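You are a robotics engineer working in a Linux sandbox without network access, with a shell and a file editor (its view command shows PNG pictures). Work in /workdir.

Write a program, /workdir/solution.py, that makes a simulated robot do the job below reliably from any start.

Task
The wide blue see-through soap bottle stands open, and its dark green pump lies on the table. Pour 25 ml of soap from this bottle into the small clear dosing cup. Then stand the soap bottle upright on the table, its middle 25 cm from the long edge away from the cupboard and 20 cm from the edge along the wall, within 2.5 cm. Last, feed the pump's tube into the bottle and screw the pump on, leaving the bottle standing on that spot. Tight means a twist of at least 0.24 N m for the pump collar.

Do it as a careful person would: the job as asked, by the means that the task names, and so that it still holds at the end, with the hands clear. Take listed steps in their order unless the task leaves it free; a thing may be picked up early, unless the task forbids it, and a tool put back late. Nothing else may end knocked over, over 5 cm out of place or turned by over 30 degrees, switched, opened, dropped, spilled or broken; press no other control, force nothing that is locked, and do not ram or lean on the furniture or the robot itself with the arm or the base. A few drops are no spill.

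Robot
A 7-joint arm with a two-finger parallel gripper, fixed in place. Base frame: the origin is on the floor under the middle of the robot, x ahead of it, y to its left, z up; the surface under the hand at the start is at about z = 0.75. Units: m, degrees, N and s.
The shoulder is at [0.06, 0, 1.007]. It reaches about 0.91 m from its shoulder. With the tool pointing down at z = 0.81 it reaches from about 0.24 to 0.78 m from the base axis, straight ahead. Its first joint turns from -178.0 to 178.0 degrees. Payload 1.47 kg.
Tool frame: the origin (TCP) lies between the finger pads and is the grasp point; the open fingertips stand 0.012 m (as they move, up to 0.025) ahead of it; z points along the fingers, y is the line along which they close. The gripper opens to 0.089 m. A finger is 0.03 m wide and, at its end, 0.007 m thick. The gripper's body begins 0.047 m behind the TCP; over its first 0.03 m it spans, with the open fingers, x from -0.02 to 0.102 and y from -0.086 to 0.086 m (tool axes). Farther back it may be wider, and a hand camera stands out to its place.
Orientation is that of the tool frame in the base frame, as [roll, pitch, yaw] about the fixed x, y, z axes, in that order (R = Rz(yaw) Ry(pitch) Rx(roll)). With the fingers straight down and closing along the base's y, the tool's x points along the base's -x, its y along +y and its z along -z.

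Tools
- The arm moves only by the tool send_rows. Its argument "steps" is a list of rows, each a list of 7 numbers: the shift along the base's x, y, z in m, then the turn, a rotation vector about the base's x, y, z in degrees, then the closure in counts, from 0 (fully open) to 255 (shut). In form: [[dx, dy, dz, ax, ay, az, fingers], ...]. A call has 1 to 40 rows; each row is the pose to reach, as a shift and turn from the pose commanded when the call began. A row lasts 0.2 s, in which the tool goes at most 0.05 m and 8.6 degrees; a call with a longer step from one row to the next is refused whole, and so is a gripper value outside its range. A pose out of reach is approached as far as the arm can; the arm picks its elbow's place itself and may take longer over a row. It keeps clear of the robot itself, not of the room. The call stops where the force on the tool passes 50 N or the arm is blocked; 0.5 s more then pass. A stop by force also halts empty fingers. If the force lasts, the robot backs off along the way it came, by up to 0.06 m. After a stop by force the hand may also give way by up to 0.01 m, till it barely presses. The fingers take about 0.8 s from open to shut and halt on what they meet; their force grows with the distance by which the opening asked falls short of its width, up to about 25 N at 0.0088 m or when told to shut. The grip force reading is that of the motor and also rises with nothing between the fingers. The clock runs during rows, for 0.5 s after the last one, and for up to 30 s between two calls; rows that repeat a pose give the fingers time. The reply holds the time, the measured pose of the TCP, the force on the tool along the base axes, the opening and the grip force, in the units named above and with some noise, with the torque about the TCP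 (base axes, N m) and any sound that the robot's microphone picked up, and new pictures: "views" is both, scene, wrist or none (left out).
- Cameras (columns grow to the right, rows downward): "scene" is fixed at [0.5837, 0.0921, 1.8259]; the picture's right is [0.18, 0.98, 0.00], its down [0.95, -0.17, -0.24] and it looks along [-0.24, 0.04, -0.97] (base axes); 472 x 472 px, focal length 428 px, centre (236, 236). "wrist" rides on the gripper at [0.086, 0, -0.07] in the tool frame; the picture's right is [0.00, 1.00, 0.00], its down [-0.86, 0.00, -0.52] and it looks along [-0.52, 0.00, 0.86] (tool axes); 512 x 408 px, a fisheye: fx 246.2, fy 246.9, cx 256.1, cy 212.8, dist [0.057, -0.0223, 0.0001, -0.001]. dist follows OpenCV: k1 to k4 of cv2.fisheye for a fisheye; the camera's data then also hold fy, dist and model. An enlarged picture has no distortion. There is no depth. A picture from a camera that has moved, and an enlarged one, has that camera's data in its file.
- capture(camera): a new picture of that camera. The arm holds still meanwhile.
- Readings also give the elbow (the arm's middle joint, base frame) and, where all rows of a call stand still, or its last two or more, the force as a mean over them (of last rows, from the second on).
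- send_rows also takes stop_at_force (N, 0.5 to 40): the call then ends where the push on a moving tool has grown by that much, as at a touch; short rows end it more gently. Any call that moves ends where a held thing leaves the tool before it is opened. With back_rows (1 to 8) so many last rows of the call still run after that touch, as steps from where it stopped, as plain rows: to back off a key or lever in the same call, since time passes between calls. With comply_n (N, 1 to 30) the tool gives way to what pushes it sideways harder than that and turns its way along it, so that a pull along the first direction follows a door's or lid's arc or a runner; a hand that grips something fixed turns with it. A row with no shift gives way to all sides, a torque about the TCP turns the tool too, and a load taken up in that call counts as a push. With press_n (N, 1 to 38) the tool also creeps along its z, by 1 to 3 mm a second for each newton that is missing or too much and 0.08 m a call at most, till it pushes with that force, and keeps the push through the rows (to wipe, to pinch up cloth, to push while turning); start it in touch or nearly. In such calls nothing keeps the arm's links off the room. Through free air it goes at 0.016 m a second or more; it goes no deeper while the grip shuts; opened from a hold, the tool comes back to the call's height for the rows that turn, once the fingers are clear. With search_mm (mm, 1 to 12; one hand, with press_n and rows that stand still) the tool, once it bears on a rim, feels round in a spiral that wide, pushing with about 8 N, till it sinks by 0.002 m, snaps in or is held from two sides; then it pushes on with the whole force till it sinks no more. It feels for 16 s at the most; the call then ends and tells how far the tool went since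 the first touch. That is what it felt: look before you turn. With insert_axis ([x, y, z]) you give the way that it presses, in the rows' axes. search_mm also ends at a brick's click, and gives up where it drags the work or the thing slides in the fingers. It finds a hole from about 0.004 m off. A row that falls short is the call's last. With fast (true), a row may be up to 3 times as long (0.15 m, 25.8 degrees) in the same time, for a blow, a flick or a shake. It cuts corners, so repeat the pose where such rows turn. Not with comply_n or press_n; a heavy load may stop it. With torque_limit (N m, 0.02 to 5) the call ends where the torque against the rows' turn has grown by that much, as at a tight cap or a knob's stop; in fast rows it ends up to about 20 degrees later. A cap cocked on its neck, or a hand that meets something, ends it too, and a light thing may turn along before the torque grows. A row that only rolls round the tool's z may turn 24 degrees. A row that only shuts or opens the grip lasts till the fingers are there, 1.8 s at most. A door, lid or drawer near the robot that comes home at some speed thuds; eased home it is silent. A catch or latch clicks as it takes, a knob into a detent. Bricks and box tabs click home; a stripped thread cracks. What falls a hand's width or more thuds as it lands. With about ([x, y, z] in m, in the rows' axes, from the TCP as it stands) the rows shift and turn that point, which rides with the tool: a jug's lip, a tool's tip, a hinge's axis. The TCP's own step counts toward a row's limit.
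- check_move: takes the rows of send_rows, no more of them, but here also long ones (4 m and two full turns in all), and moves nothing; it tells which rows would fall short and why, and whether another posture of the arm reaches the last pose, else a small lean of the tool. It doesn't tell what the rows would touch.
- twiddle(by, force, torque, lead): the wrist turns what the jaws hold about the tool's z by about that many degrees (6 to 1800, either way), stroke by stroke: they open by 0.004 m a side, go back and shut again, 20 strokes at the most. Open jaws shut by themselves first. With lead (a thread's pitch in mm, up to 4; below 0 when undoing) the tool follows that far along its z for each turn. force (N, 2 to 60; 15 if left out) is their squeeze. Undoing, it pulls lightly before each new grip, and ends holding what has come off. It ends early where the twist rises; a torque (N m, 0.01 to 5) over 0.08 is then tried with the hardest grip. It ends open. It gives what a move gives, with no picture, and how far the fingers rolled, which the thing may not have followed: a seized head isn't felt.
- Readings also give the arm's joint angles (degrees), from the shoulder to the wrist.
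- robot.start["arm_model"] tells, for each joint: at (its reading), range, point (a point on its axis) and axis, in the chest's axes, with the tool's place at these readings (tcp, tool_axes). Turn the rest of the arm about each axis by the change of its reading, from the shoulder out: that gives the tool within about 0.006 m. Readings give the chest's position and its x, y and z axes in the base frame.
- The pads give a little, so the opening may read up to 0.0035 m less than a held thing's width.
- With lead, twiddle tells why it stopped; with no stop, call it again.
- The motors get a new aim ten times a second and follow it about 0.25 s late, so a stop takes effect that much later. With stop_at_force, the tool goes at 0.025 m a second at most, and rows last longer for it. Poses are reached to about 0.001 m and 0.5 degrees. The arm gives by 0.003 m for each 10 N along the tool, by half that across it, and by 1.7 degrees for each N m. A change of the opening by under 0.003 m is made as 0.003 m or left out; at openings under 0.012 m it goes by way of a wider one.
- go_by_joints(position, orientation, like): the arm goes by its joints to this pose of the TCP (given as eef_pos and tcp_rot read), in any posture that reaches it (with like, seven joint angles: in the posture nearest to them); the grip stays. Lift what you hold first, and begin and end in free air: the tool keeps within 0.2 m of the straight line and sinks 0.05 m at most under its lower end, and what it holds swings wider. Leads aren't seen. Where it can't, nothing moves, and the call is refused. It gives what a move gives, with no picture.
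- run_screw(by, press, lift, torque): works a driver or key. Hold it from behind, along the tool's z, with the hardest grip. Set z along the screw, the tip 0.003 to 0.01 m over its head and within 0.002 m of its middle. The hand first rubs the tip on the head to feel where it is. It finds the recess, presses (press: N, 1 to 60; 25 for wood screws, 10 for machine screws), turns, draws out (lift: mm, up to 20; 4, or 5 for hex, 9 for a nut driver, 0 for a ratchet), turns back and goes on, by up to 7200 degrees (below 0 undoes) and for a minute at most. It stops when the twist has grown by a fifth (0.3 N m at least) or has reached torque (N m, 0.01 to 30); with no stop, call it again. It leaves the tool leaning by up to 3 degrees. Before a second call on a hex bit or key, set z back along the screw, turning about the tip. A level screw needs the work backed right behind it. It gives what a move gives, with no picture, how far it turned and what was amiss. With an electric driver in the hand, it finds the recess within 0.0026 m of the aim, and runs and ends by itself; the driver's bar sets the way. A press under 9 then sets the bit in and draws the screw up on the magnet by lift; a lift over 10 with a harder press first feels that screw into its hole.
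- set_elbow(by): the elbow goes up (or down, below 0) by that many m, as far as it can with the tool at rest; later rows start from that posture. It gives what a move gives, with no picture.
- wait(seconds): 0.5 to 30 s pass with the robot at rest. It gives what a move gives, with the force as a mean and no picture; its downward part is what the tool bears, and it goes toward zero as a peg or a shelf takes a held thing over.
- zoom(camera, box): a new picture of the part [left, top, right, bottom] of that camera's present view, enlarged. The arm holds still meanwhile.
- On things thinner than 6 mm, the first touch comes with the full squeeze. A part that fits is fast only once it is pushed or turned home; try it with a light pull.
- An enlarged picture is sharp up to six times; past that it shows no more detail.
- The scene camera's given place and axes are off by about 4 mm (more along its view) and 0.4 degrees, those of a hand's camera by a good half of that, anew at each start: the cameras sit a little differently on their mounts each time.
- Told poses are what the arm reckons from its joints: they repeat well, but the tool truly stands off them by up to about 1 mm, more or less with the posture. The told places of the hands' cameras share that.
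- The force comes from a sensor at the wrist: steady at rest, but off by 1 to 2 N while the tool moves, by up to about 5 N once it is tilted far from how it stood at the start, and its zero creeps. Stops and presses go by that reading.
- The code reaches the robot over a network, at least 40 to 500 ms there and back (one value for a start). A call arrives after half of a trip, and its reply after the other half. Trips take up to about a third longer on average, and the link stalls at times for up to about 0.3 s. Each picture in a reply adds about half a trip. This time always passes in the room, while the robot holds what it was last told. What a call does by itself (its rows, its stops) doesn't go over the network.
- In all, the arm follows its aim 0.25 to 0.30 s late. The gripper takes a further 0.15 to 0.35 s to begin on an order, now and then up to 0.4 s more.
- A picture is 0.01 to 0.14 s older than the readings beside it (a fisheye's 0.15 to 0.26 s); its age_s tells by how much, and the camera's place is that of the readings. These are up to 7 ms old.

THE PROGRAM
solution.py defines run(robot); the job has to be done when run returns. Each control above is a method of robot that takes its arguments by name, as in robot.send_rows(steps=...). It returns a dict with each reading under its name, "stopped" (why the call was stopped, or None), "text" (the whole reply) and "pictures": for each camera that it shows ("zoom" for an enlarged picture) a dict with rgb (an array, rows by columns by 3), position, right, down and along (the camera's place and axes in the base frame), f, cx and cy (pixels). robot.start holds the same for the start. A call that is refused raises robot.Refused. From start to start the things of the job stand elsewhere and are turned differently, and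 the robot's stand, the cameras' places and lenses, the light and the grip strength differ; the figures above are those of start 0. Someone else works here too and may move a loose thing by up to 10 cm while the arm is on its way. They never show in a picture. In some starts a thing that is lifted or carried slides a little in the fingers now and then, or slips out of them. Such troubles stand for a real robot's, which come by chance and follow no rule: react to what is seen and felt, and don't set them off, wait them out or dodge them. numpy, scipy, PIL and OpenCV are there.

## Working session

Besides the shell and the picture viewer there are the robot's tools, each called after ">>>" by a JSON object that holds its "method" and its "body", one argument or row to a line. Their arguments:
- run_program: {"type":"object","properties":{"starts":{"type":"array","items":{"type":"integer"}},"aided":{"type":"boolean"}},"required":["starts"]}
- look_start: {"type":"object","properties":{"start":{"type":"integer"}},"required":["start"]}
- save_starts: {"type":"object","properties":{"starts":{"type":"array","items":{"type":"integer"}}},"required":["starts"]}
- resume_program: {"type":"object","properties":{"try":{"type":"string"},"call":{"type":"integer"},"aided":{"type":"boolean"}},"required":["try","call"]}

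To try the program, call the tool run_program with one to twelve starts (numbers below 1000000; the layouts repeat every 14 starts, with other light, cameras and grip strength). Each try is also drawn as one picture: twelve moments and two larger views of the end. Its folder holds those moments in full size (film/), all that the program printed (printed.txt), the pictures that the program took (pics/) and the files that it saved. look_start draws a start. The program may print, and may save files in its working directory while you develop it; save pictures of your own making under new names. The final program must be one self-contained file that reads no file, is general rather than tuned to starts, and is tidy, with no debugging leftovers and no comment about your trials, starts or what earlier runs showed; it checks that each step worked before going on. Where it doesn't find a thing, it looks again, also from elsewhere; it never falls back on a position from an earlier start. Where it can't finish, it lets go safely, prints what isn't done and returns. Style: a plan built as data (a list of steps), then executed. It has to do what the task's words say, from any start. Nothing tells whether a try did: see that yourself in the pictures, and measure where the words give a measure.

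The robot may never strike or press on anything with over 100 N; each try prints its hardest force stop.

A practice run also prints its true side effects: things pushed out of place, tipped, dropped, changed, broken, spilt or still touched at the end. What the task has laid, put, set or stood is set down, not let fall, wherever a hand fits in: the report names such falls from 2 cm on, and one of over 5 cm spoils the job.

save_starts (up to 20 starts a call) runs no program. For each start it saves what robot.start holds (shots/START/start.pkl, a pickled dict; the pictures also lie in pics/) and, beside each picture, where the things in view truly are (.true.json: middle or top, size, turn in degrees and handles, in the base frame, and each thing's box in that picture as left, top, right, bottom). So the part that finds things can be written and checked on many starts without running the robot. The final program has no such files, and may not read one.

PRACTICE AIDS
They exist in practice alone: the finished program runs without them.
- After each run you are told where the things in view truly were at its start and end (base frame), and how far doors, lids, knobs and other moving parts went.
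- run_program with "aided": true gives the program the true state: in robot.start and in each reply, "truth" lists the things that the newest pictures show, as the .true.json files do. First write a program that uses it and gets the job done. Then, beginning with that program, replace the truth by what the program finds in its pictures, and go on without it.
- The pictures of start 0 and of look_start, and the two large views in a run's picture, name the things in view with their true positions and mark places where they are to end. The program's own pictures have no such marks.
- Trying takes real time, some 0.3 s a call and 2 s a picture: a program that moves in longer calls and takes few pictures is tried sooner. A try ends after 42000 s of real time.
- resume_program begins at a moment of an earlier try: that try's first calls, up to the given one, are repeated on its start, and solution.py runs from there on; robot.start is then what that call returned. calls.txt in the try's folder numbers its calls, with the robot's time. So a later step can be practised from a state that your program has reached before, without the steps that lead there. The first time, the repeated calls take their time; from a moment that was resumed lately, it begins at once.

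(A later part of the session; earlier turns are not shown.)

>>> {"method": "run_program", "body": {
  "starts": [1,2,3,4,5,6,7,8,9,10,11,12],
  "aided": true
}}

```text
start 1: the program ran to its end; ended at 55 s after 45 calls; force stops 0; side effects: none; picture: runs/014_start1/film.png
truly, at the start (base frame, m): soap pump bottle middle [0.567, -0.013, 0.817], turned 37.0 degrees; dosing cup middle [0.381, 0.006, 0.774], turned 122.0 degrees; table top top [0.7, -0.075, 0.75], turned 0.0 degrees; bottle cap middle [0.6, -0.38, 0.831], turned -85.0 degrees; jar lid middle [0.59, -0.25, 0.779], turned 0.0 degrees; travel jar middle [0.59, -0.25, 0.766], turned 0.0 degrees; medium travel bottle middle [0.6, -0.38, 0.793], turned -85.0 degrees; bottle cap middle [0.69, -0.385, 0.831], turned -95.0 degrees; sponge middle [0.72, -0.25, 0.766]; medium travel bottle middle [0.69, -0.385, 0.793], turned -95.0 degrees
truly, at the end (base frame, m): soap pump bottle middle [0.567, -0.013, 0.817], turned 37.0 degrees; dosing cup middle [0.381, 0.006, 0.774], turned 122.0 degrees; table top top [0.7, -0.075, 0.75], turned 0.0 degrees; jar lid middle [0.59, -0.25, 0.779], turned 0.0 degrees; travel jar middle [0.59, -0.25, 0.766], turned 0.0 degrees; soap pump middle [0.656, 0.101, 0.76], slid to -0.0 (shut 0.0, open 0.011); pump swivel middle [0.653, 0.122, 0.763], turned to -0.0 degrees (shut 0.0, open 360.0); sponge middle [0.72, -0.25, 0.766]; pump collar middle [0.654, 0.189, 0.771], turned 0.0 degrees; spray hood middle [0.699, 0.25, 0.856], turned -25.0 degrees; white spray button middle [0.699, 0.25, 0.859], slid to -0.0 (shut 0.0, open 0.005); spray top middle [0.699, 0.25, 0.803], turned -25.0 degrees; slim spray bottle middle [0.699, 0.25, 0.795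], turned -25.0 degrees; spray top middle [0.761, 0.24, 0.811], turned 20.0 degrees; blue spray button middle [0.761, 0.24, 0.874], slid to -0.0 (shut 0.0, open 0.005); tall spray bottle middle [0.761, 0.24, 0.803], turned 20.0 degrees
truly, parts that move: soap pump slides from 0 (shut) to 11 (open) mm: -0 at the start, -0 to -0 on the way, -0 at the end; white spray button slides from 0 (shut) to 5 (open) mm: -0 at the start, -0 to -0 on the way, -0 at the end; blue spray button slides from 0 (shut) to 5 (open) mm: -0 at the start, -0 to -0 on the way, -0 at the end; pump swivel turns from 0 (shut) to 360 (open) degrees: -0 at the start, -0 to -0 on the way, -0 at the end
hover 60 t 38.5 [0.5255, -0.0848, 0.9203] [179.8, -55.1, 60.3] q [-32.3, 7.8, 0.1, 127.4, 62.5, 67.5, -130.4] F [0.5, 0.3, -0.1] T [-0.03, 0.03, 0.03] w 0.0888 0.0 None {}
held t 49.8 [0.5654, -0.0155, 0.9003] [179.8, -55.0, 60.0] q [-25.6, 10.6, 5.4, 127.7, 70.3, 57.8, -129.6] F [0.28, 0.19, -2.06] T [0.0, 0.0, 0.02] w 0.0628 27.6 None {}
weight 2.07
{'name': 'soap pump bottle', 'centre': [0.567, -0.013, 0.887], 'size': [0.065, 0.065, 0.134], 'yaw': 37.0, 'tilt': 0, 'foot_top_z': [0.82, 0.954]}

start 2: the program ran to its end; ended at 48 s after 41 calls; force stops 0; side effects: none; picture: runs/014_start2/film.png
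truly, at the start (base frame, m): soap pump bottle middle [0.521, 0.189, 0.817], turned -136.0 degrees; dosing cup middle [0.529, 0.003, 0.774], turned 134.0 degrees; table top top [0.75, 0.025, 0.75], turned 0.0 degrees; jar lid middle [0.64, -0.15, 0.779], turned 0.0 degrees; travel jar middle [0.64, -0.15, 0.766], turned 0.0 degrees; soap pump middle [0.706, 0.201, 0.76], slid to -0.0 (shut 0.0, open 0.011); pump swivel middle [0.703, 0.222, 0.763], turned to -0.0 degrees (shut 0.0, open 360.0); pump collar middle [0.704, 0.289, 0.771], turned 0.0 degrees; bottle cap middle [0.65, -0.28, 0.831], turned -85.0 degrees
truly, at the end (base frame, m): soap pump bottle middle [0.521, 0.19, 0.817], turned -136.0 degrees; table top top [0.75, 0.025, 0.75], turned 0.0 degrees; soap pump middle [0.706, 0.201, 0.76], slid to -0.0 (shut 0.0, open 0.011); pump swivel middle [0.703, 0.222, 0.763], turned to -0.0 degrees (shut 0.0, open 360.0); pump collar middle [0.704, 0.289, 0.771], turned 0.0 degrees; jar lid middle [0.64, -0.15, 0.779], turned 0.0 degrees; travel jar middle [0.64, -0.15, 0.766], turned 0.0 degrees; sponge middle [0.77, -0.15, 0.766]; spray hood middle [0.623, 0.496, 0.856], turned -25.0 degrees; white spray button middle [0.623, 0.496, 0.859], slid to -0.0 (shut 0.0, open 0.005); spray top middle [0.623, 0.496, 0.803], turned -25.0 degrees; slim spray bottle middle [0.623, 0.496, 0.795], turned -25.0 degrees; spray top middle [0.685, 0.486, 0.811], turned 20.0 degrees; blue spray button middle [0.685, 0.486, 0.874], slid to -0.0 (shut 0.0, open 0.005); tall spray bottle middle [0.685, 0.486, 0.803], turned 20.0 degrees
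truly, parts that move: soap pump slides from 0 (shut) to 11 (open) mm: -0 at the start, -0 to -0 on the way, -0 at the end; pump swivel turns from 0 (shut) to 360 (open) degrees: -0 at the start, -0 to -0 on the way, -0 at the end; white spray button slides from 0 (shut) to 5 (open) mm: -0 at the start, -0 to -0 on the way, -0 at the end; blue spray button slides from 0 (shut) to 5 (open) mm: -0 at the start, -0 to -0 on the way, -0 at the end
hover 105 t 30.3 [0.5425, 0.1086, 0.9205] [180.0, -54.7, 105.0] q [-8.7, 22.9, 0.2, 105.4, 48.7, 84.2, -133.6] F [0.4, 2.1, -0.7] T [-0.1, 0.06, 0.11] w 0.0888 0.1 None {}
held t 42.0 [0.5217, 0.1856, 0.8995] [179.9, -55.1, 105.0] q [-4.3, 20.4, 5.5, 113.4, 53.7, 74.3, -132.8] F [0.49, 2.29, -2.89] T [-0.09, 0.06, 0.13] w 0.0634 27.1 None {}
weight 1.9900000000000002
{'name': 'soap pump bottle', 'centre': [0.521, 0.189, 0.885], 'size': [0.065, 0.065, 0.134], 'yaw': -136.0, 'tilt': 0, 'foot_top_z': [0.818, 0.953]}

start 3: the program ran to its end; ended at 55 s after 42 calls; force stops 0; side effects: none; picture: runs/014_start3/film.png
truly, at the start (base frame, m): soap pump bottle middle [0.397, 0.227, 0.817], turned -99.0 degrees; dosing cup middle [0.481, 0.243, 0.774], turned -113.0 degrees; table top top [0.75, -0.025, 0.75], turned 0.0 degrees; jar lid middle [0.64, -0.2, 0.779], turned 0.0 degrees
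truly, at the end (base frame, m): soap pump bottle middle [0.397, 0.227, 0.817], turned -99.0 degrees; dosing cup middle [0.481, 0.243, 0.774], turned -113.0 degrees; table top top [0.75, -0.025, 0.75], turned 0.0 degrees; pump collar middle [0.704, 0.239, 0.771], turned 0.0 degrees; pump swivel middle [0.703, 0.172, 0.763], turned to -0.0 degrees (shut 0.0, open 360.0); soap pump middle [0.706, 0.151, 0.76], slid to -0.0 (shut 0.0, open 0.011)
truly, parts that move: white spray button slides from 0 (shut) to 5 (open) mm: -0 at the start, -0 to -0 on the way, -0 at the end; soap pump slides from 0 (shut) to 11 (open) mm: -0 at the start, -0 to -0 on the way, -0 at the end; blue spray button slides from 0 (shut) to 5 (open) mm: -0 at the start, -0 to -0 on the way, -0 at the end; pump swivel turns from 0 (shut) to 360 (open) degrees: -0 at the start, -0 to -0 on the way, -0 at the end
hover -15 t 37.5 [0.3167, 0.248, 0.9207] [-179.8, -55.1, -15.0] q [72.1, -18.1, 0.5, 155.4, -66.2, 63.4, 130.9] F [0.4, 0.4, 0.0] T [-0.04, 0.03, -0.06] w 0.0888 0.1 None {}
held t 49.0 [0.3937, 0.2278, 0.8998] [179.8, -54.9, -15.1] q [60.6, -11.3, -5.1, 153.0, -80.0, 52.7, 132.0] F [0.47, 0.6, -2.34] T [-0.06, 0.03, -0.09] w 0.0624 27.3 None {}
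weight 2.08
{'name': 'soap pump bottle', 'centre': [0.397, 0.227, 0.886], 'size': [0.065, 0.065, 0.134], 'yaw': -100.0, 'tilt': 0, 'foot_top_z': [0.819, 0.953]}

start 4: the program ran to its end; ended at 76 s after 43 calls; force stops 0; side effects: none; picture: runs/014_start4/film.png
truly, at the start (base frame, m): soap pump bottle middle [0.541, 0.112, 0.817], turned -10.0 degrees; dosing cup middle [0.416, -0.035, 0.774], turned -1.0 degrees; table top top [0.7, -0.075, 0.75], turned 0.0 degrees; jar lid middle [0.59, -0.25, 0.779], turned 0.0 degrees; travel jar middle [0.59, -0.25, 0.766], turned 0.0 degrees; bottle cap middle [0.6, -0.38, 0.831], turned -85.0 degrees; medium travel bottle middle [0.6, -0.38, 0.793], turned -85.0 degrees; bottle cap middle [0.69, -0.385, 0.831], turned -95.0 degrees; sponge middle [0.72, -0.25, 0.766]; soap pump middle [0.656, 0.101, 0.76], slid to -0.0 (shut 0.0, open 0.011); pump swivel middle [0.653, 0.122, 0.763], turned to -0.0 degrees (shut 0.0, open 360.0); medium travel bottle middle [0.69, -0.385, 0.793], turned -95.0 degrees
truly, at the end (base frame, m): soap pump bottle middle [0.541, 0.111, 0.817], turned -10.0 degrees; dosing cup middle [0.416, -0.035, 0.774], turned -1.0 degrees; table top top [0.7, -0.075, 0.75], turned 0.0 degrees; soap pump middle [0.656, 0.101, 0.76], slid to -0.0 (shut 0.0, open 0.011); pump swivel middle [0.653, 0.122, 0.763], turned to -0.0 degrees (shut 0.0, open 360.0); pump collar middle [0.654, 0.189, 0.771], turned 0.0 degrees; jar lid middle [0.59, -0.25, 0.779], turned 0.0 degrees; spray hood middle [0.699, 0.281, 0.856], turned -25.0 degrees; white spray button middle [0.699, 0.281, 0.859], slid to -0.0 (shut 0.0, open 0.005); spray top middle [0.699, 0.281, 0.803],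 turned -25.0 degrees; slim spray bottle middle [0.699, 0.281, 0.795], turned -25.0 degrees; spray top middle [0.761, 0.271, 0.811], turned 20.0 degrees; blue spray button middle [0.761, 0.271, 0.874], slid to -0.0 (shut 0.0, open 0.005); tall spray bottle middle [0.761, 0.271, 0.803], turned 20.0 degrees; sponge middle [0.72, -0.25, 0.766]; bottle cap middle [0.6, -0.38, 0.831], turned -85.0 degrees
truly, parts that move: soap pump slides from 0 (shut) to 11 (open) mm: -0 at the start, -0 to -0 on the way, -0 at the end; pump swivel turns from 0 (shut) to 360 (open) degrees: -0 at the start, -0 to -0 on the way, -0 at the end; white spray button slides from 0 (shut) to 5 (open) mm: -0 at the start, -0 to -0 on the way, -0 at the end; blue spray button slides from 0 (shut) to 5 (open) mm: -0 at the start, -0 to -0 on the way, -0 at the end
hover 75 t 51.2 [0.5196, 0.0318, 0.92] [-179.9, -54.8, 74.8] q [-15.5, 6.1, -3.1, 129.3, 61.9, 68.2, -131.0] F [0.3, 0.1, 0.8] T [-0.11, 0.03, 0.01] w 0.0887 0.1 None {}
held t 67.8 [0.54, 0.1092, 0.9003] [-180.0, -55.0, 75.4] q [-9.5, 9.1, 2.9, 129.5, 69.8, 59.3, -130.5] F [-0.01, -0.15, -1.98] T [-0.01, -0.01, 0.0] w 0.0623 27.5 None {}
weight 2.49
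{'name': 'soap pump bottle', 'centre': [0.541, 0.112, 0.887], 'size': [0.065, 0.065, 0.134], 'yaw': -10.0, 'tilt': 0, 'foot_top_z': [0.82, 0.954]}

start 5: the program crashed; ended at 32 s after 26 calls; force stops 0; side effects: none; picture: runs/014_start5/film.png
truly, at the start (base frame, m): soap pump bottle middle [0.665, 0.468, 0.817], turned -41.0 degrees; dosing cup middle [0.467, -0.096, 0.774], turned 68.0 degrees; table top top [0.7, -0.025, 0.75], turned 0.0 degrees; soap pump middle [0.656, 0.151, 0.76], slid to -0.0 (shut 0.0, open 0.011); jar lid middle [0.59, -0.2, 0.779], turned 0.0 degrees
truly, at the end (base frame, m): soap pump bottle middle [0.665, 0.468, 0.817], turned -41.0 degrees; dosing cup middle [0.467, -0.096, 0.774], turned 68.0 degrees; table top top [0.7, -0.025, 0.75], turned 0.0 degrees; jar lid middle [0.59, -0.2, 0.779], turned 0.0 degrees; travel jar middle [0.59, -0.2, 0.766], turned 0.0 degrees; bottle cap middle [0.6, -0.33, 0.831], turned -85.0 degrees; medium travel bottle middle [0.6, -0.33, 0.793], turned -85.0 degrees; sponge middle [0.72, -0.2, 0.766]; bottle cap middle [0.69, -0.335, 0.831], turned -95.0 degrees; medium travel bottle middle [0.69, -0.335, 0.793], turned -95.0 degrees; soap pump middle [0.656, 0.151, 0.76], slid to -0.0 (shut 0.0, open 0.011); funnel middle [0.795, -0.32, 0.787], turned 110.0 degrees; pump swivel middle [0.653, 0.172, 0.763], turned to -0.0 degrees (shut 0.0, open 360.0); pump collar middle [0.654, 0.239, 0.771], turned 0.0 degrees; kitchen scale middle [0.64, -0.51, 0.759], turned -90.0 degrees; mixing cup middle [0.785, -0.445, 0.8], turned 0.0 degrees
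truly, parts that move: soap pump slides from 0 (shut) to 11 (open) mm: -0 at the start, -0 to -0 on the way, -0 at the end; blue spray button slides from 0 (shut) to 5 (open) mm: -0 at the start, -0 to -0 on the way, -0 at the end; white spray button slides from 0 (shut) to 5 (open) mm: -0 at the start, -0 to -0 on the way, -0 at the end; pump swivel turns from 0 (shut) to 360 (open) degrees: -0 at the start, -0 to -0 on the way, -0 at the end; kitchen scale tare button slides from 0 (shut) to 2 (open) mm: -0 at the start, -0 to -0 on the way, -0 at the end
UNREACHED
hover None t 31.0 [0.4978, -0.1474, 0.9203] [180.0, -10.1, 119.8] q [-19.4, 7.2, -2.2, 114.9, 7.2, 65.9, -144.8] F [-0.1, 0.1, -0.5] T [0.0, 0.0, 0.01] w 0.089 0.0 None {}
Traceback (most recent call last):
  File "solution.py", line 479, in run
    P=gp(b2,az); tag[0]='pre'; A.move(P[1]); A.picture(); f0=A.rest(1.5); b3=np.array(T['soap pump bottle']['centre'])
  File "solution.py", line 470, in gp
    R=hand_axes(az,35); g=on_table(b,0.078)-0.004*R[:,2]; h=heading(az)
  File "solution.py", line 63, in hand_axes
    ahead, a = heading(azimuth), math.radians(pitch)
               ~~~~~~~^^^^^^^^^
  File "solution.py", line 46, in heading
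    return np.array([math.cos(math.radians(degrees)), math.sin(math.radians(degrees)), 0.0])
                              ~~~~~~~~~~~~^^^^^^^^^
TypeError: must be real number, not NoneType

start 6: the program ran to its end; ended at 54 s after 43 calls; force stops 0; side effects: none; picture: runs/014_start6/film.png
truly, at the start (base frame, m): soap pump bottle middle [0.41, 0.057, 0.817], turned 158.0 degrees; dosing cup middle [0.506, 0.082, 0.774], turned 87.0 degrees; table top top [0.75, -0.025, 0.75], turned 0.0 degrees
truly, at the end (base frame, m): soap pump bottle middle [0.411, 0.057, 0.817], turned 157.0 degrees; dosing cup middle [0.506, 0.082, 0.774], turned 87.0 degrees; table top top [0.75, -0.025, 0.75], turned 0.0 degrees; jar lid middle [0.64, -0.2, 0.779], turned 0.0 degrees; travel jar middle [0.64, -0.2, 0.766], turned 0.0 degrees; soap pump middle [0.706, 0.151, 0.76], slid to -0.0 (shut 0.0, open 0.011); pump swivel middle [0.703, 0.172, 0.763], turned to -0.0 degrees (shut 0.0, open 360.0); pump collar middle [0.704, 0.239, 0.771], turned 0.0 degrees; sponge middle [0.77, -0.2, 0.766]
truly, parts that move: white spray button slides from 0 (shut) to 5 (open) mm: -0 at the start, -0 to -0 on the way, -0 at the end; blue spray button slides from 0 (shut) to 5 (open) mm: -0 at the start, -0 to -0 on the way, -0 at the end; soap pump slides from 0 (shut) to 11 (open) mm: -0 at the start, -0 to -0 on the way, -0 at the end; pump swivel turns from 0 (shut) to 360 (open) degrees: -0 at the start, -0 to -0 on the way, -0 at the end
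hover 75 t 36.1 [0.388, -0.0236, 0.9203] [179.9, -54.9, 74.8] q [-31.5, -10.1, -4.7, 146.7, 50.9, 77.0, -138.6] F [-0.2, -0.5, 0.3] T [0.05, -0.01, 0.02] w 0.0887 0.0 None {}
held t 47.8 [0.4091, 0.0539, 0.9002] [179.6, -55.1, 75.4] q [-22.8, -10.7, 1.8, 151.7, 62.7, 67.2, -137.6] F [-0.27, 0.05, -1.86] T [0.05, -0.04, -0.01] w 0.0619 26.9 None {}
weight 2.0300000000000002
{'name': 'soap pump bottle', 'centre': [0.41, 0.057, 0.887], 'size': [0.065, 0.065, 0.134], 'yaw': 157.0, 'tilt': 0, 'foot_top_z': [0.819, 0.954]}

start 7: the program ran to its end; ended at 56 s after 41 calls; force stops 0; side effects: none; picture: runs/014_start7/film.png
truly, at the start (base frame, m): soap pump bottle middle [0.615, 0.453, 0.817], turned 126.0 degrees; dosing cup middle [0.469, 0.05, 0.774], turned -58.0 degrees; table top top [0.7, 0.025, 0.75], turned 0.0 degrees
truly, at the end (base frame, m): soap pump bottle middle [0.615, 0.453, 0.817], turned 126.0 degrees; table top top [0.7, 0.025, 0.75], turned 0.0 degrees; pump collar middle [0.654, 0.289, 0.771], turned 0.0 degrees; soap pump middle [0.656, 0.201, 0.76], slid to -0.0 (shut 0.0, open 0.011); spray hood middle [0.699, 0.582, 0.856], turned -25.0 degrees; white spray button middle [0.699, 0.582, 0.859], slid to -0.0 (shut 0.0, open 0.005); spray top middle [0.699, 0.582, 0.803], turned -25.0 degrees; slim spray bottle middle [0.699, 0.582, 0.795], turned -25.0 degrees; spray top middle [0.761, 0.572, 0.811], turned 20.0 degrees; blue spray button middle [0.761, 0.572, 0.874], slid to -0.0 (shut 0.0, open 0.005); tall spray bottle middle [0.761, 0.572, 0.803], turned 20.0 degrees
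truly, parts that move: soap pump slides from 0 (shut) to 11 (open) mm: -0 at the start, -0 to -0 on the way, -0 at the end; white spray button slides from 0 (shut) to 5 (open) mm: -0 at the start, -0 to -0 on the way, -0 at the end; blue spray button slides from 0 (shut) to 5 (open) mm: -0 at the start, -0 to -0 on the way, -0 at the end; pump swivel turns from 0 (shut) to 360 (open) degrees: -0 at the start, -0 to -0 on the way, -0 at the end
hover 90 t 35.6 [0.6149, 0.3693, 0.9204] [-179.9, -54.9, 90.2] q [20.5, 31.7, 0.3, 94.9, 69.0, 55.0, -113.3] F [-0.4, -0.5, 0.7] T [-0.05, -0.04, -0.03] w 0.0889 0.1 None {}
held t 49.1 [0.6151, 0.4497, 0.8998] [-179.7, -54.9, 89.7] q [27.1, 39.6, 1.9, 86.2, 70.4, 48.6, -109.1] F [-0.54, -0.84, -1.51] T [0.04, -0.06, -0.07] w 0.0628 26.9 None {}
weight 2.18
{'name': 'soap pump bottle', 'centre': [0.615, 0.453, 0.887], 'size': [0.065, 0.065, 0.134], 'yaw': 126.0, 'tilt': 1, 'foot_top_z': [0.819, 0.954]}

start 8: the program ran to its end; ended at 72 s after 42 calls; force stops 0; side effects: none; picture: runs/014_start8/film.png
truly, at the start (base frame, m): soap pump bottle middle [0.31, 0.141, 0.817], turned -148.0 degrees; dosing cup middle [0.268, 0.007, 0.774], turned -152.0 degrees; table top top [0.7, -0.025, 0.75], turned 0.0 degrees; jar lid middle [0.59, -0.2, 0.779], turned 0.0 degrees; soap pump middle [0.656, 0.151, 0.76], slid to -0.0 (shut 0.0, open 0.011); pump collar middle [0.654, 0.239, 0.771], turned 0.0 degrees
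truly, at the end (base frame, m): soap pump bottle middle [0.31, 0.141, 0.817], turned -149.0 degrees; dosing cup middle [0.268, 0.007, 0.774], turned -152.0 degrees; table top top [0.7, -0.025, 0.75], turned 0.0 degrees; soap pump middle [0.656, 0.151, 0.76], slid to -0.0 (shut 0.0, open 0.011); pump swivel middle [0.653, 0.172, 0.763], turned to -0.0 degrees (shut 0.0, open 360.0); pump collar middle [0.654, 0.239, 0.771], turned 0.0 degrees; jar lid middle [0.59, -0.2, 0.779], turned 0.0 degrees
truly, parts that move: soap pump slides from 0 (shut) to 11 (open) mm: -0 at the start, -0 to -0 on the way, -0 at the end; white spray button slides from 0 (shut) to 5 (open) mm: -0 at the start, -0 to -0 on the way, -0 at the end; blue spray button slides from 0 (shut) to 5 (open) mm: -0 at the start, -0 to -0 on the way, -0 at the end; pump swivel turns from 0 (shut) to 360 (open) degrees: -0 at the start, -0 to -0 on the way, -0 at the end
hover 135 t 47.8 [0.3693, 0.0817, 0.9208] [-179.7, -54.8, 134.9] q [-11.4, 8.9, 3.5, 122.8, 29.1, 95.9, -152.8] F [0.4, 0.1, 0.7] T [-0.06, -0.02, 0.03] w 0.0889 0.1 None {}
held t 64.1 [0.3118, 0.1391, 0.8998] [179.9, -55.0, 134.9] q [-7.7, 0.5, 7.3, 137.6, 35.3, 87.8, -151.9] F [0.13, 0.07, -1.43] T [-0.08, -0.05, 0.02] w 0.0612 26.9 None {}
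weight 2.27
{'name': 'soap pump bottle', 'centre': [0.309, 0.142, 0.886], 'size': [0.065, 0.065, 0.134], 'yaw': -149.0, 'tilt': 0, 'foot_top_z': [0.819, 0.953]}

start 9: the program ran to its end; ended at 65 s after 41 calls; force stops 0; side effects: none; picture: runs/014_start9/film.png
truly, at the start (base frame, m): soap pump bottle middle [0.577, 0.412, 0.817], turned 158.0 degrees; dosing cup middle [0.755, 0.079, 0.774], turned -37.0 degrees; table top top [0.7, 0.025, 0.75], turned 0.0 degrees
truly, at the end (base frame, m): soap pump bottle middle [0.577, 0.412, 0.817], turned 157.0 degrees; dosing cup middle [0.755, 0.079, 0.774], turned -37.0 degrees; table top top [0.7, 0.025, 0.75], turned 0.0 degrees; pump collar middle [0.654, 0.289, 0.771], turned 0.0 degrees; soap pump middle [0.656, 0.201, 0.76], slid to -0.0 (shut 0.0, open 0.011); spray hood middle [0.78, 0.496, 0.856], turned -25.0 degrees; white spray button middle [0.78, 0.496, 0.859], slid to -0.0 (shut 0.0, open 0.005); spray top middle [0.78, 0.496, 0.803], turned -25.0 degrees; slim spray bottle middle [0.78, 0.496, 0.795], turned -25.0 degrees; spray top middle [0.841, 0.486, 0.811], turned 20.0 degrees; blue spray button middle [0.841, 0.486, 0.874], slid to -0.0 (shut 0.0, open 0.005); tall spray bottle middle [0.841, 0.486, 0.803], turned 20.0 degrees
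truly, parts that move: soap pump slides from 0 (shut) to 11 (open) mm: -0 at the start, -0 to -0 on the way, -0 at the end; white spray button slides from 0 (shut) to 5 (open) mm: -0 at the start, -0 to -0 on the way, -0 at the end; blue spray button slides from 0 (shut) to 5 (open) mm: -0 at the start, -0 to -0 on the way, -0 at the end; pump swivel turns from 0 (shut) to 360 (open) degrees: -0 at the start, -0 to -0 on the way, -0 at the end
hover 90 t 42.1 [0.5771, 0.3291, 0.9204] [-179.6, -54.9, 89.4] q [19.2, 23.1, -1.2, 107.4, 71.2, 55.7, -118.5] F [-0.1, -0.6, 0.8] T [-0.03, -0.01, -0.02] w 0.0887 0.1 None {}
held t 57.5 [0.5769, 0.4087, 0.8999] [179.8, -55.1, 90.3] q [23.7, 30.2, 3.7, 100.6, 73.6, 48.0, -116.4] F [0.09, -0.48, -1.24] T [-0.02, 0.01, 0.01] w 0.0621 27.2 None {}
weight 2.01
{'name': 'soap pump bottle', 'centre': [0.577, 0.412, 0.886], 'size': [0.065, 0.065, 0.134], 'yaw': 158.0, 'tilt': 0, 'foot_top_z': [0.819, 0.953]}

start 10: the program ran to its end; ended at 57 s after 41 calls; force stops 0; side effects: none; picture: runs/014_start10/film.png
truly, at the start (base frame, m): soap pump bottle middle [0.319, 0.225, 0.817], turned 84.0 degrees; dosing cup middle [0.395, 0.117, 0.774], turned -160.0 degrees; table top top [0.7, -0.025, 0.75], turned 0.0 degrees; soap pump middle [0.656, 0.151, 0.76], slid to -0.0 (shut 0.0, open 0.011); pump swivel middle [0.653, 0.172, 0.763], turned to -0.0 degrees (shut 0.0, open 360.0); pump collar middle [0.654, 0.239, 0.771], turned 0.0 degrees
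truly, at the end (base frame, m): soap pump bottle middle [0.319, 0.226, 0.817], turned 84.0 degrees; dosing cup middle [0.395, 0.117, 0.774], turned -160.0 degrees; table top top [0.7, -0.025, 0.75], turned 0.0 degrees; pump swivel middle [0.653, 0.172, 0.763], turned to -0.0 degrees (shut 0.0, open 360.0); pump collar middle [0.654, 0.239, 0.771], turned 0.0 degrees; soap pump middle [0.656, 0.151, 0.76], slid to -0.0 (shut 0.0, open 0.011); jar lid middle [0.59, -0.2, 0.779], turned 0.0 degrees; travel jar middle [0.59, -0.2, 0.766], turned 0.0 degrees
truly, parts that move: soap pump slides from 0 (shut) to 11 (open) mm: -0 at the start, -0 to -0 on the way, -0 at the end; pump swivel turns from 0 (shut) to 360 (open) degrees: -0 at the start, -0 to -0 on the way, -0 at the end; blue spray button slides from 0 (shut) to 5 (open) mm: -0 at the start, -0 to -0 on the way, -0 at the end; white spray button slides from 0 (shut) to 5 (open) mm: -0 at the start, -0 to -0 on the way, -0 at the end
hover 120 t 36.1 [0.3607, 0.1525, 0.92] [179.9, -54.9, 119.8] q [2.1, -0.7, -4.6, 136.1, 44.1, 84.1, -143.3] F [0.3, -0.4, 0.6] T [-0.03, -0.01, 0.01] w 0.0888 0.1 None {}
held t 50.0 [0.3199, 0.2225, 0.9001] [-179.8, -55.1, 119.8] q [7.8, -4.6, 2.0, 144.7, 52.9, 75.2, -141.4] F [0.55, -0.25, -1.3] T [-0.02, 0.03, 0.06] w 0.0628 24.3 None {}
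weight 1.8
{'name': 'soap pump bottle', 'centre': [0.318, 0.226, 0.886], 'size': [0.065, 0.065, 0.134], 'yaw': 84.0, 'tilt': 0, 'foot_top_z': [0.819, 0.953]}

start 11: the program ran to its end; ended at 51 s after 42 calls; force stops 0; side effects: none; picture: runs/014_start11/film.png
truly, at the start (base frame, m): soap pump bottle middle [0.471, 0.085, 0.817], turned 4.0 degrees; dosing cup middle [0.288, -0.186, 0.774], turned -100.0 degrees; table top top [0.7, -0.025, 0.75], turned 0.0 degrees
truly, at the end (base frame, m): soap pump bottle middle [0.472, 0.085, 0.817], turned 1.0 degrees; table top top [0.7, -0.025, 0.75], turned 0.0 degrees; jar lid middle [0.59, -0.2, 0.779], turned 0.0 degrees; soap pump middle [0.656, 0.151, 0.76], slid to -0.0 (shut 0.0, open 0.011); pump swivel middle [0.653, 0.172, 0.763], turned to -0.0 degrees (shut 0.0, open 360.0); pump collar middle [0.654, 0.239, 0.771], turned 0.0 degrees; sponge middle [0.72, -0.2, 0.766]; bottle cap middle [0.6, -0.33, 0.831], turned -85.0 degrees; medium travel bottle middle [0.6, -0.33, 0.793], turned -85.0 degrees; spray hood middle [0.699, 0.318, 0.856], turned -25.0 degrees; white spray button middle [0.699, 0.318, 0.859], slid to -0.0 (shut 0.0, open 0.005); spray top middle [0.699, 0.318, 0.803], turned -25.0 degrees; slim spray bottle middle [0.699, 0.318, 0.795], turned -25.0 degrees; bottle cap middle [0.69, -0.335, 0.831], turned -95.0 degrees; medium travel bottle middle [0.69, -0.335, 0.793], turned -95.0 degrees; spray top middle [0.761, 0.308, 0.811], turned 20.0 degrees
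truly, parts that move: white spray button slides from 0 (shut) to 5 (open) mm: -0 at the start, -0 to -0 on the way, -0 at the end; blue spray button slides from 0 (shut) to 5 (open) mm: -0 at the start, -0 to -0 on the way, -0 at the end; soap pump slides from 0 (shut) to 11 (open) mm: -0 at the start, -0 to -0 on the way, -0 at the end; pump swivel turns from 0 (shut) to 360 (open) degrees: -0 at the start, -0 to -0 on the way, -0 at the end
hover 75 t 34.3 [0.4497, 0.0045, 0.9202] [-179.8, -55.0, 75.0] q [-29.3, -2.8, 2.7, 139.5, 57.3, 72.5, -135.2] F [0.6, -0.5, 0.4] T [0.0, 0.07, 0.07] w 0.0887 0.1 None {}
held t 45.6 [0.4699, 0.0824, 0.899] [179.8, -54.9, 74.8] q [-15.7, -1.8, 3.3, 142.7, 68.2, 61.8, -134.5] F [0.75, -0.42, -1.53] T [-0.04, 0.1, 0.08] w 0.0608 25.6 None {}
weight 1.96
{'name': 'soap pump bottle', 'centre': [0.471, 0.087, 0.885], 'size': [0.065, 0.065, 0.134], 'yaw': 0.0, 'tilt': 1, 'foot_top_z': [0.818, 0.953]}

start 12: the program ran to its end; ended at 71 s after 42 calls; force stops 0; side effects: none; picture: runs/014_start12/film.png
truly, at the start (base frame, m): soap pump bottle middle [0.393, 0.07, 0.817], turned 81.0 degrees; dosing cup middle [0.678, -0.079, 0.774], turned -80.0 degrees; table top top [0.7, -0.025, 0.75], turned 0.0 degrees; jar lid middle [0.59, -0.2, 0.779], turned 0.0 degrees; bottle cap middle [0.6, -0.33, 0.831], turned -85.0 degrees; travel jar middle [0.59, -0.2, 0.766], turned 0.0 degrees; medium travel bottle middle [0.6, -0.33, 0.793], turned -85.0 degrees; bottle cap middle [0.69, -0.335, 0.831], turned -95.0 degrees; medium travel bottle middle [0.69, -0.335, 0.793], turned -95.0 degrees; sponge middle [0.72, -0.2, 0.766]
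truly, at the end (base frame, m): soap pump bottle middle [0.393, 0.071, 0.817], turned 77.0 degrees; dosing cup middle [0.678, -0.079, 0.774], turned -80.0 degrees; table top top [0.7, -0.025, 0.75], turned 0.0 degrees; jar lid middle [0.59, -0.2, 0.779], turned 0.0 degrees; travel jar middle [0.59, -0.2, 0.766], turned 0.0 degrees; soap pump middle [0.656, 0.151, 0.76], slid to -0.0 (shut 0.0, open 0.011); pump swivel middle [0.653, 0.172, 0.763], turned to -0.0 degrees (shut 0.0, open 360.0); pump collar middle [0.654, 0.239, 0.771], turned 0.0 degrees; bottle cap middle [0.6, -0.33, 0.831], turned -85.0 degrees; medium travel bottle middle [0.6, -0.33, 0.793], turned -85.0 degrees; sponge middle [0.72, -0.2, 0.766]; bottle cap middle [0.69, -0.335, 0.831], turned -95.0 degrees; medium travel bottle middle [0.69, -0.335, 0.793], turned -95.0 degrees
truly, parts that move: soap pump slides from 0 (shut) to 11 (open) mm: -0 at the start, -0 to -0 on the way, -0 at the end; pump swivel turns from 0 (shut) to 360 (open) degrees: -0 at the start, -0 to -0 on the way, -0 at the end; white spray button slides from 0 (shut) to 5 (open) mm: -0 at the start, -0 to -0 on the way, -0 at the end; blue spray button slides from 0 (shut) to 5 (open) mm: -0 at the start, -0 to -0 on the way, -0 at the end
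hover 90 t 47.5 [0.3929, -0.0138, 0.9203] [-179.9, -55.0, 89.8] q [-30.0, -1.7, -2.1, 137.1, 44.2, 84.0, -143.2] F [-1.3, -0.4, 0.5] T [-0.03, -0.1, -0.16] w 0.0888 0.0 None {}
held t 62.7 [0.3933, 0.0675, 0.8999] [179.4, -55.1, 90.3] q [-23.1, -5.7, 3.5, 146.0, 53.8, 74.6, -141.8] F [-1.35, -0.33, -1.63] T [-0.06, -0.11, -0.18] w 0.0612 25.9 None {}
weight 2.4
{'name': 'soap pump bottle', 'centre': [0.393, 0.072, 0.886], 'size': [0.065, 0.065, 0.134], 'yaw': 77.0, 'tilt': 1, 'foot_top_z': [0.819, 0.953]}
```

```bash
cd /workdir; ls; wc -l dev/src/*; cat dev/src/a_head.py
```

```text
dev
pics
runs
shots
solution.py
start0
   84 dev/src/a_head.py
  177 dev/src/b_plan.py
  150 dev/src/c_arm.py
  411 total
"""Dose soap into a cup, stand the bottle on its spot, and screw its pump on.

The job is the list PLAN at the end of this file. Each step looks before it acts and checks
what it did. Lengths are in metres, angles in degrees, places in the robot's base frame.
"""
import math
from collections import namedtuple

import cv2
import numpy as np
from scipy import ndimage, optimize
from scipy.spatial.transform import Rotation

UP = np.array([0.0, 0.0, 1.0])
TABLE_Z = 0.75


class Trouble(Exception):
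    """A step did not work; the message says what was seen or felt."""


# ---------------------------------------------------------------- geometry

Pose = namedtuple("Pose", "p R")


def unit(v):
    v = np.asarray(v, float)
    return v / np.linalg.norm(v, axis=-1, keepdims=True)


def turn(axis, degrees):
    return Rotation.from_rotvec(unit(axis) * math.radians(degrees)).as_matrix()


def turn_onto(a, b):
    """The smallest rotation that takes direction a to direction b."""
    return Rotation.align_vectors([unit(b)], [unit(a)])[0].as_matrix()


def angle_between(a, b):
    return math.degrees(math.acos(np.clip(unit(a) @ unit(b), -1, 1)))


def heading(degrees):
    return np.array([math.cos(math.radians(degrees)), math.sin(math.radians(degrees)), 0.0])


def bearing(v):
    return math.degrees(math.atan2(v[1], v[0]))


def wrapped(degrees):
    return (degrees + 180) % 360 - 180


def on_table(xy, height=0.0):
    return np.array([xy[0], xy[1], TABLE_Z + height])


def hand_axes(azimuth, pitch):
    """Tool axes with the fingers toward `azimuth`, `pitch` below level, the camera above or ahead."""
    ahead, a = heading(azimuth), math.radians(pitch)
    z = ahead * math.cos(a) - UP * math.sin(a)
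    x = ahead * math.sin(a) + UP * math.cos(a)
    return np.column_stack([x, np.cross(z, x), z])


def shifted(pose, by):
    return Pose(pose.p + by, pose.R)


def between(a, b, shares):
    spin = Rotation.from_matrix(b.R @ a.R.T).as_rotvec()
    return [Pose(a.p + (b.p - a.p) * s, Rotation.from_rotvec(spin * s).as_matrix() @ a.R) for s in shares]


def circle(middle, axis, radius, count):
    """Points of a circle and their outward directions."""
    u = unit(np.cross(axis, [0.31, 0.95, 0.02]))
    a = np.linspace(0, 2 * np.pi, count, endpoint=False)[:, None]
    out = np.cos(a) * u + np.sin(a) * np.cross(axis, u)
    return middle + radius * out, out
```

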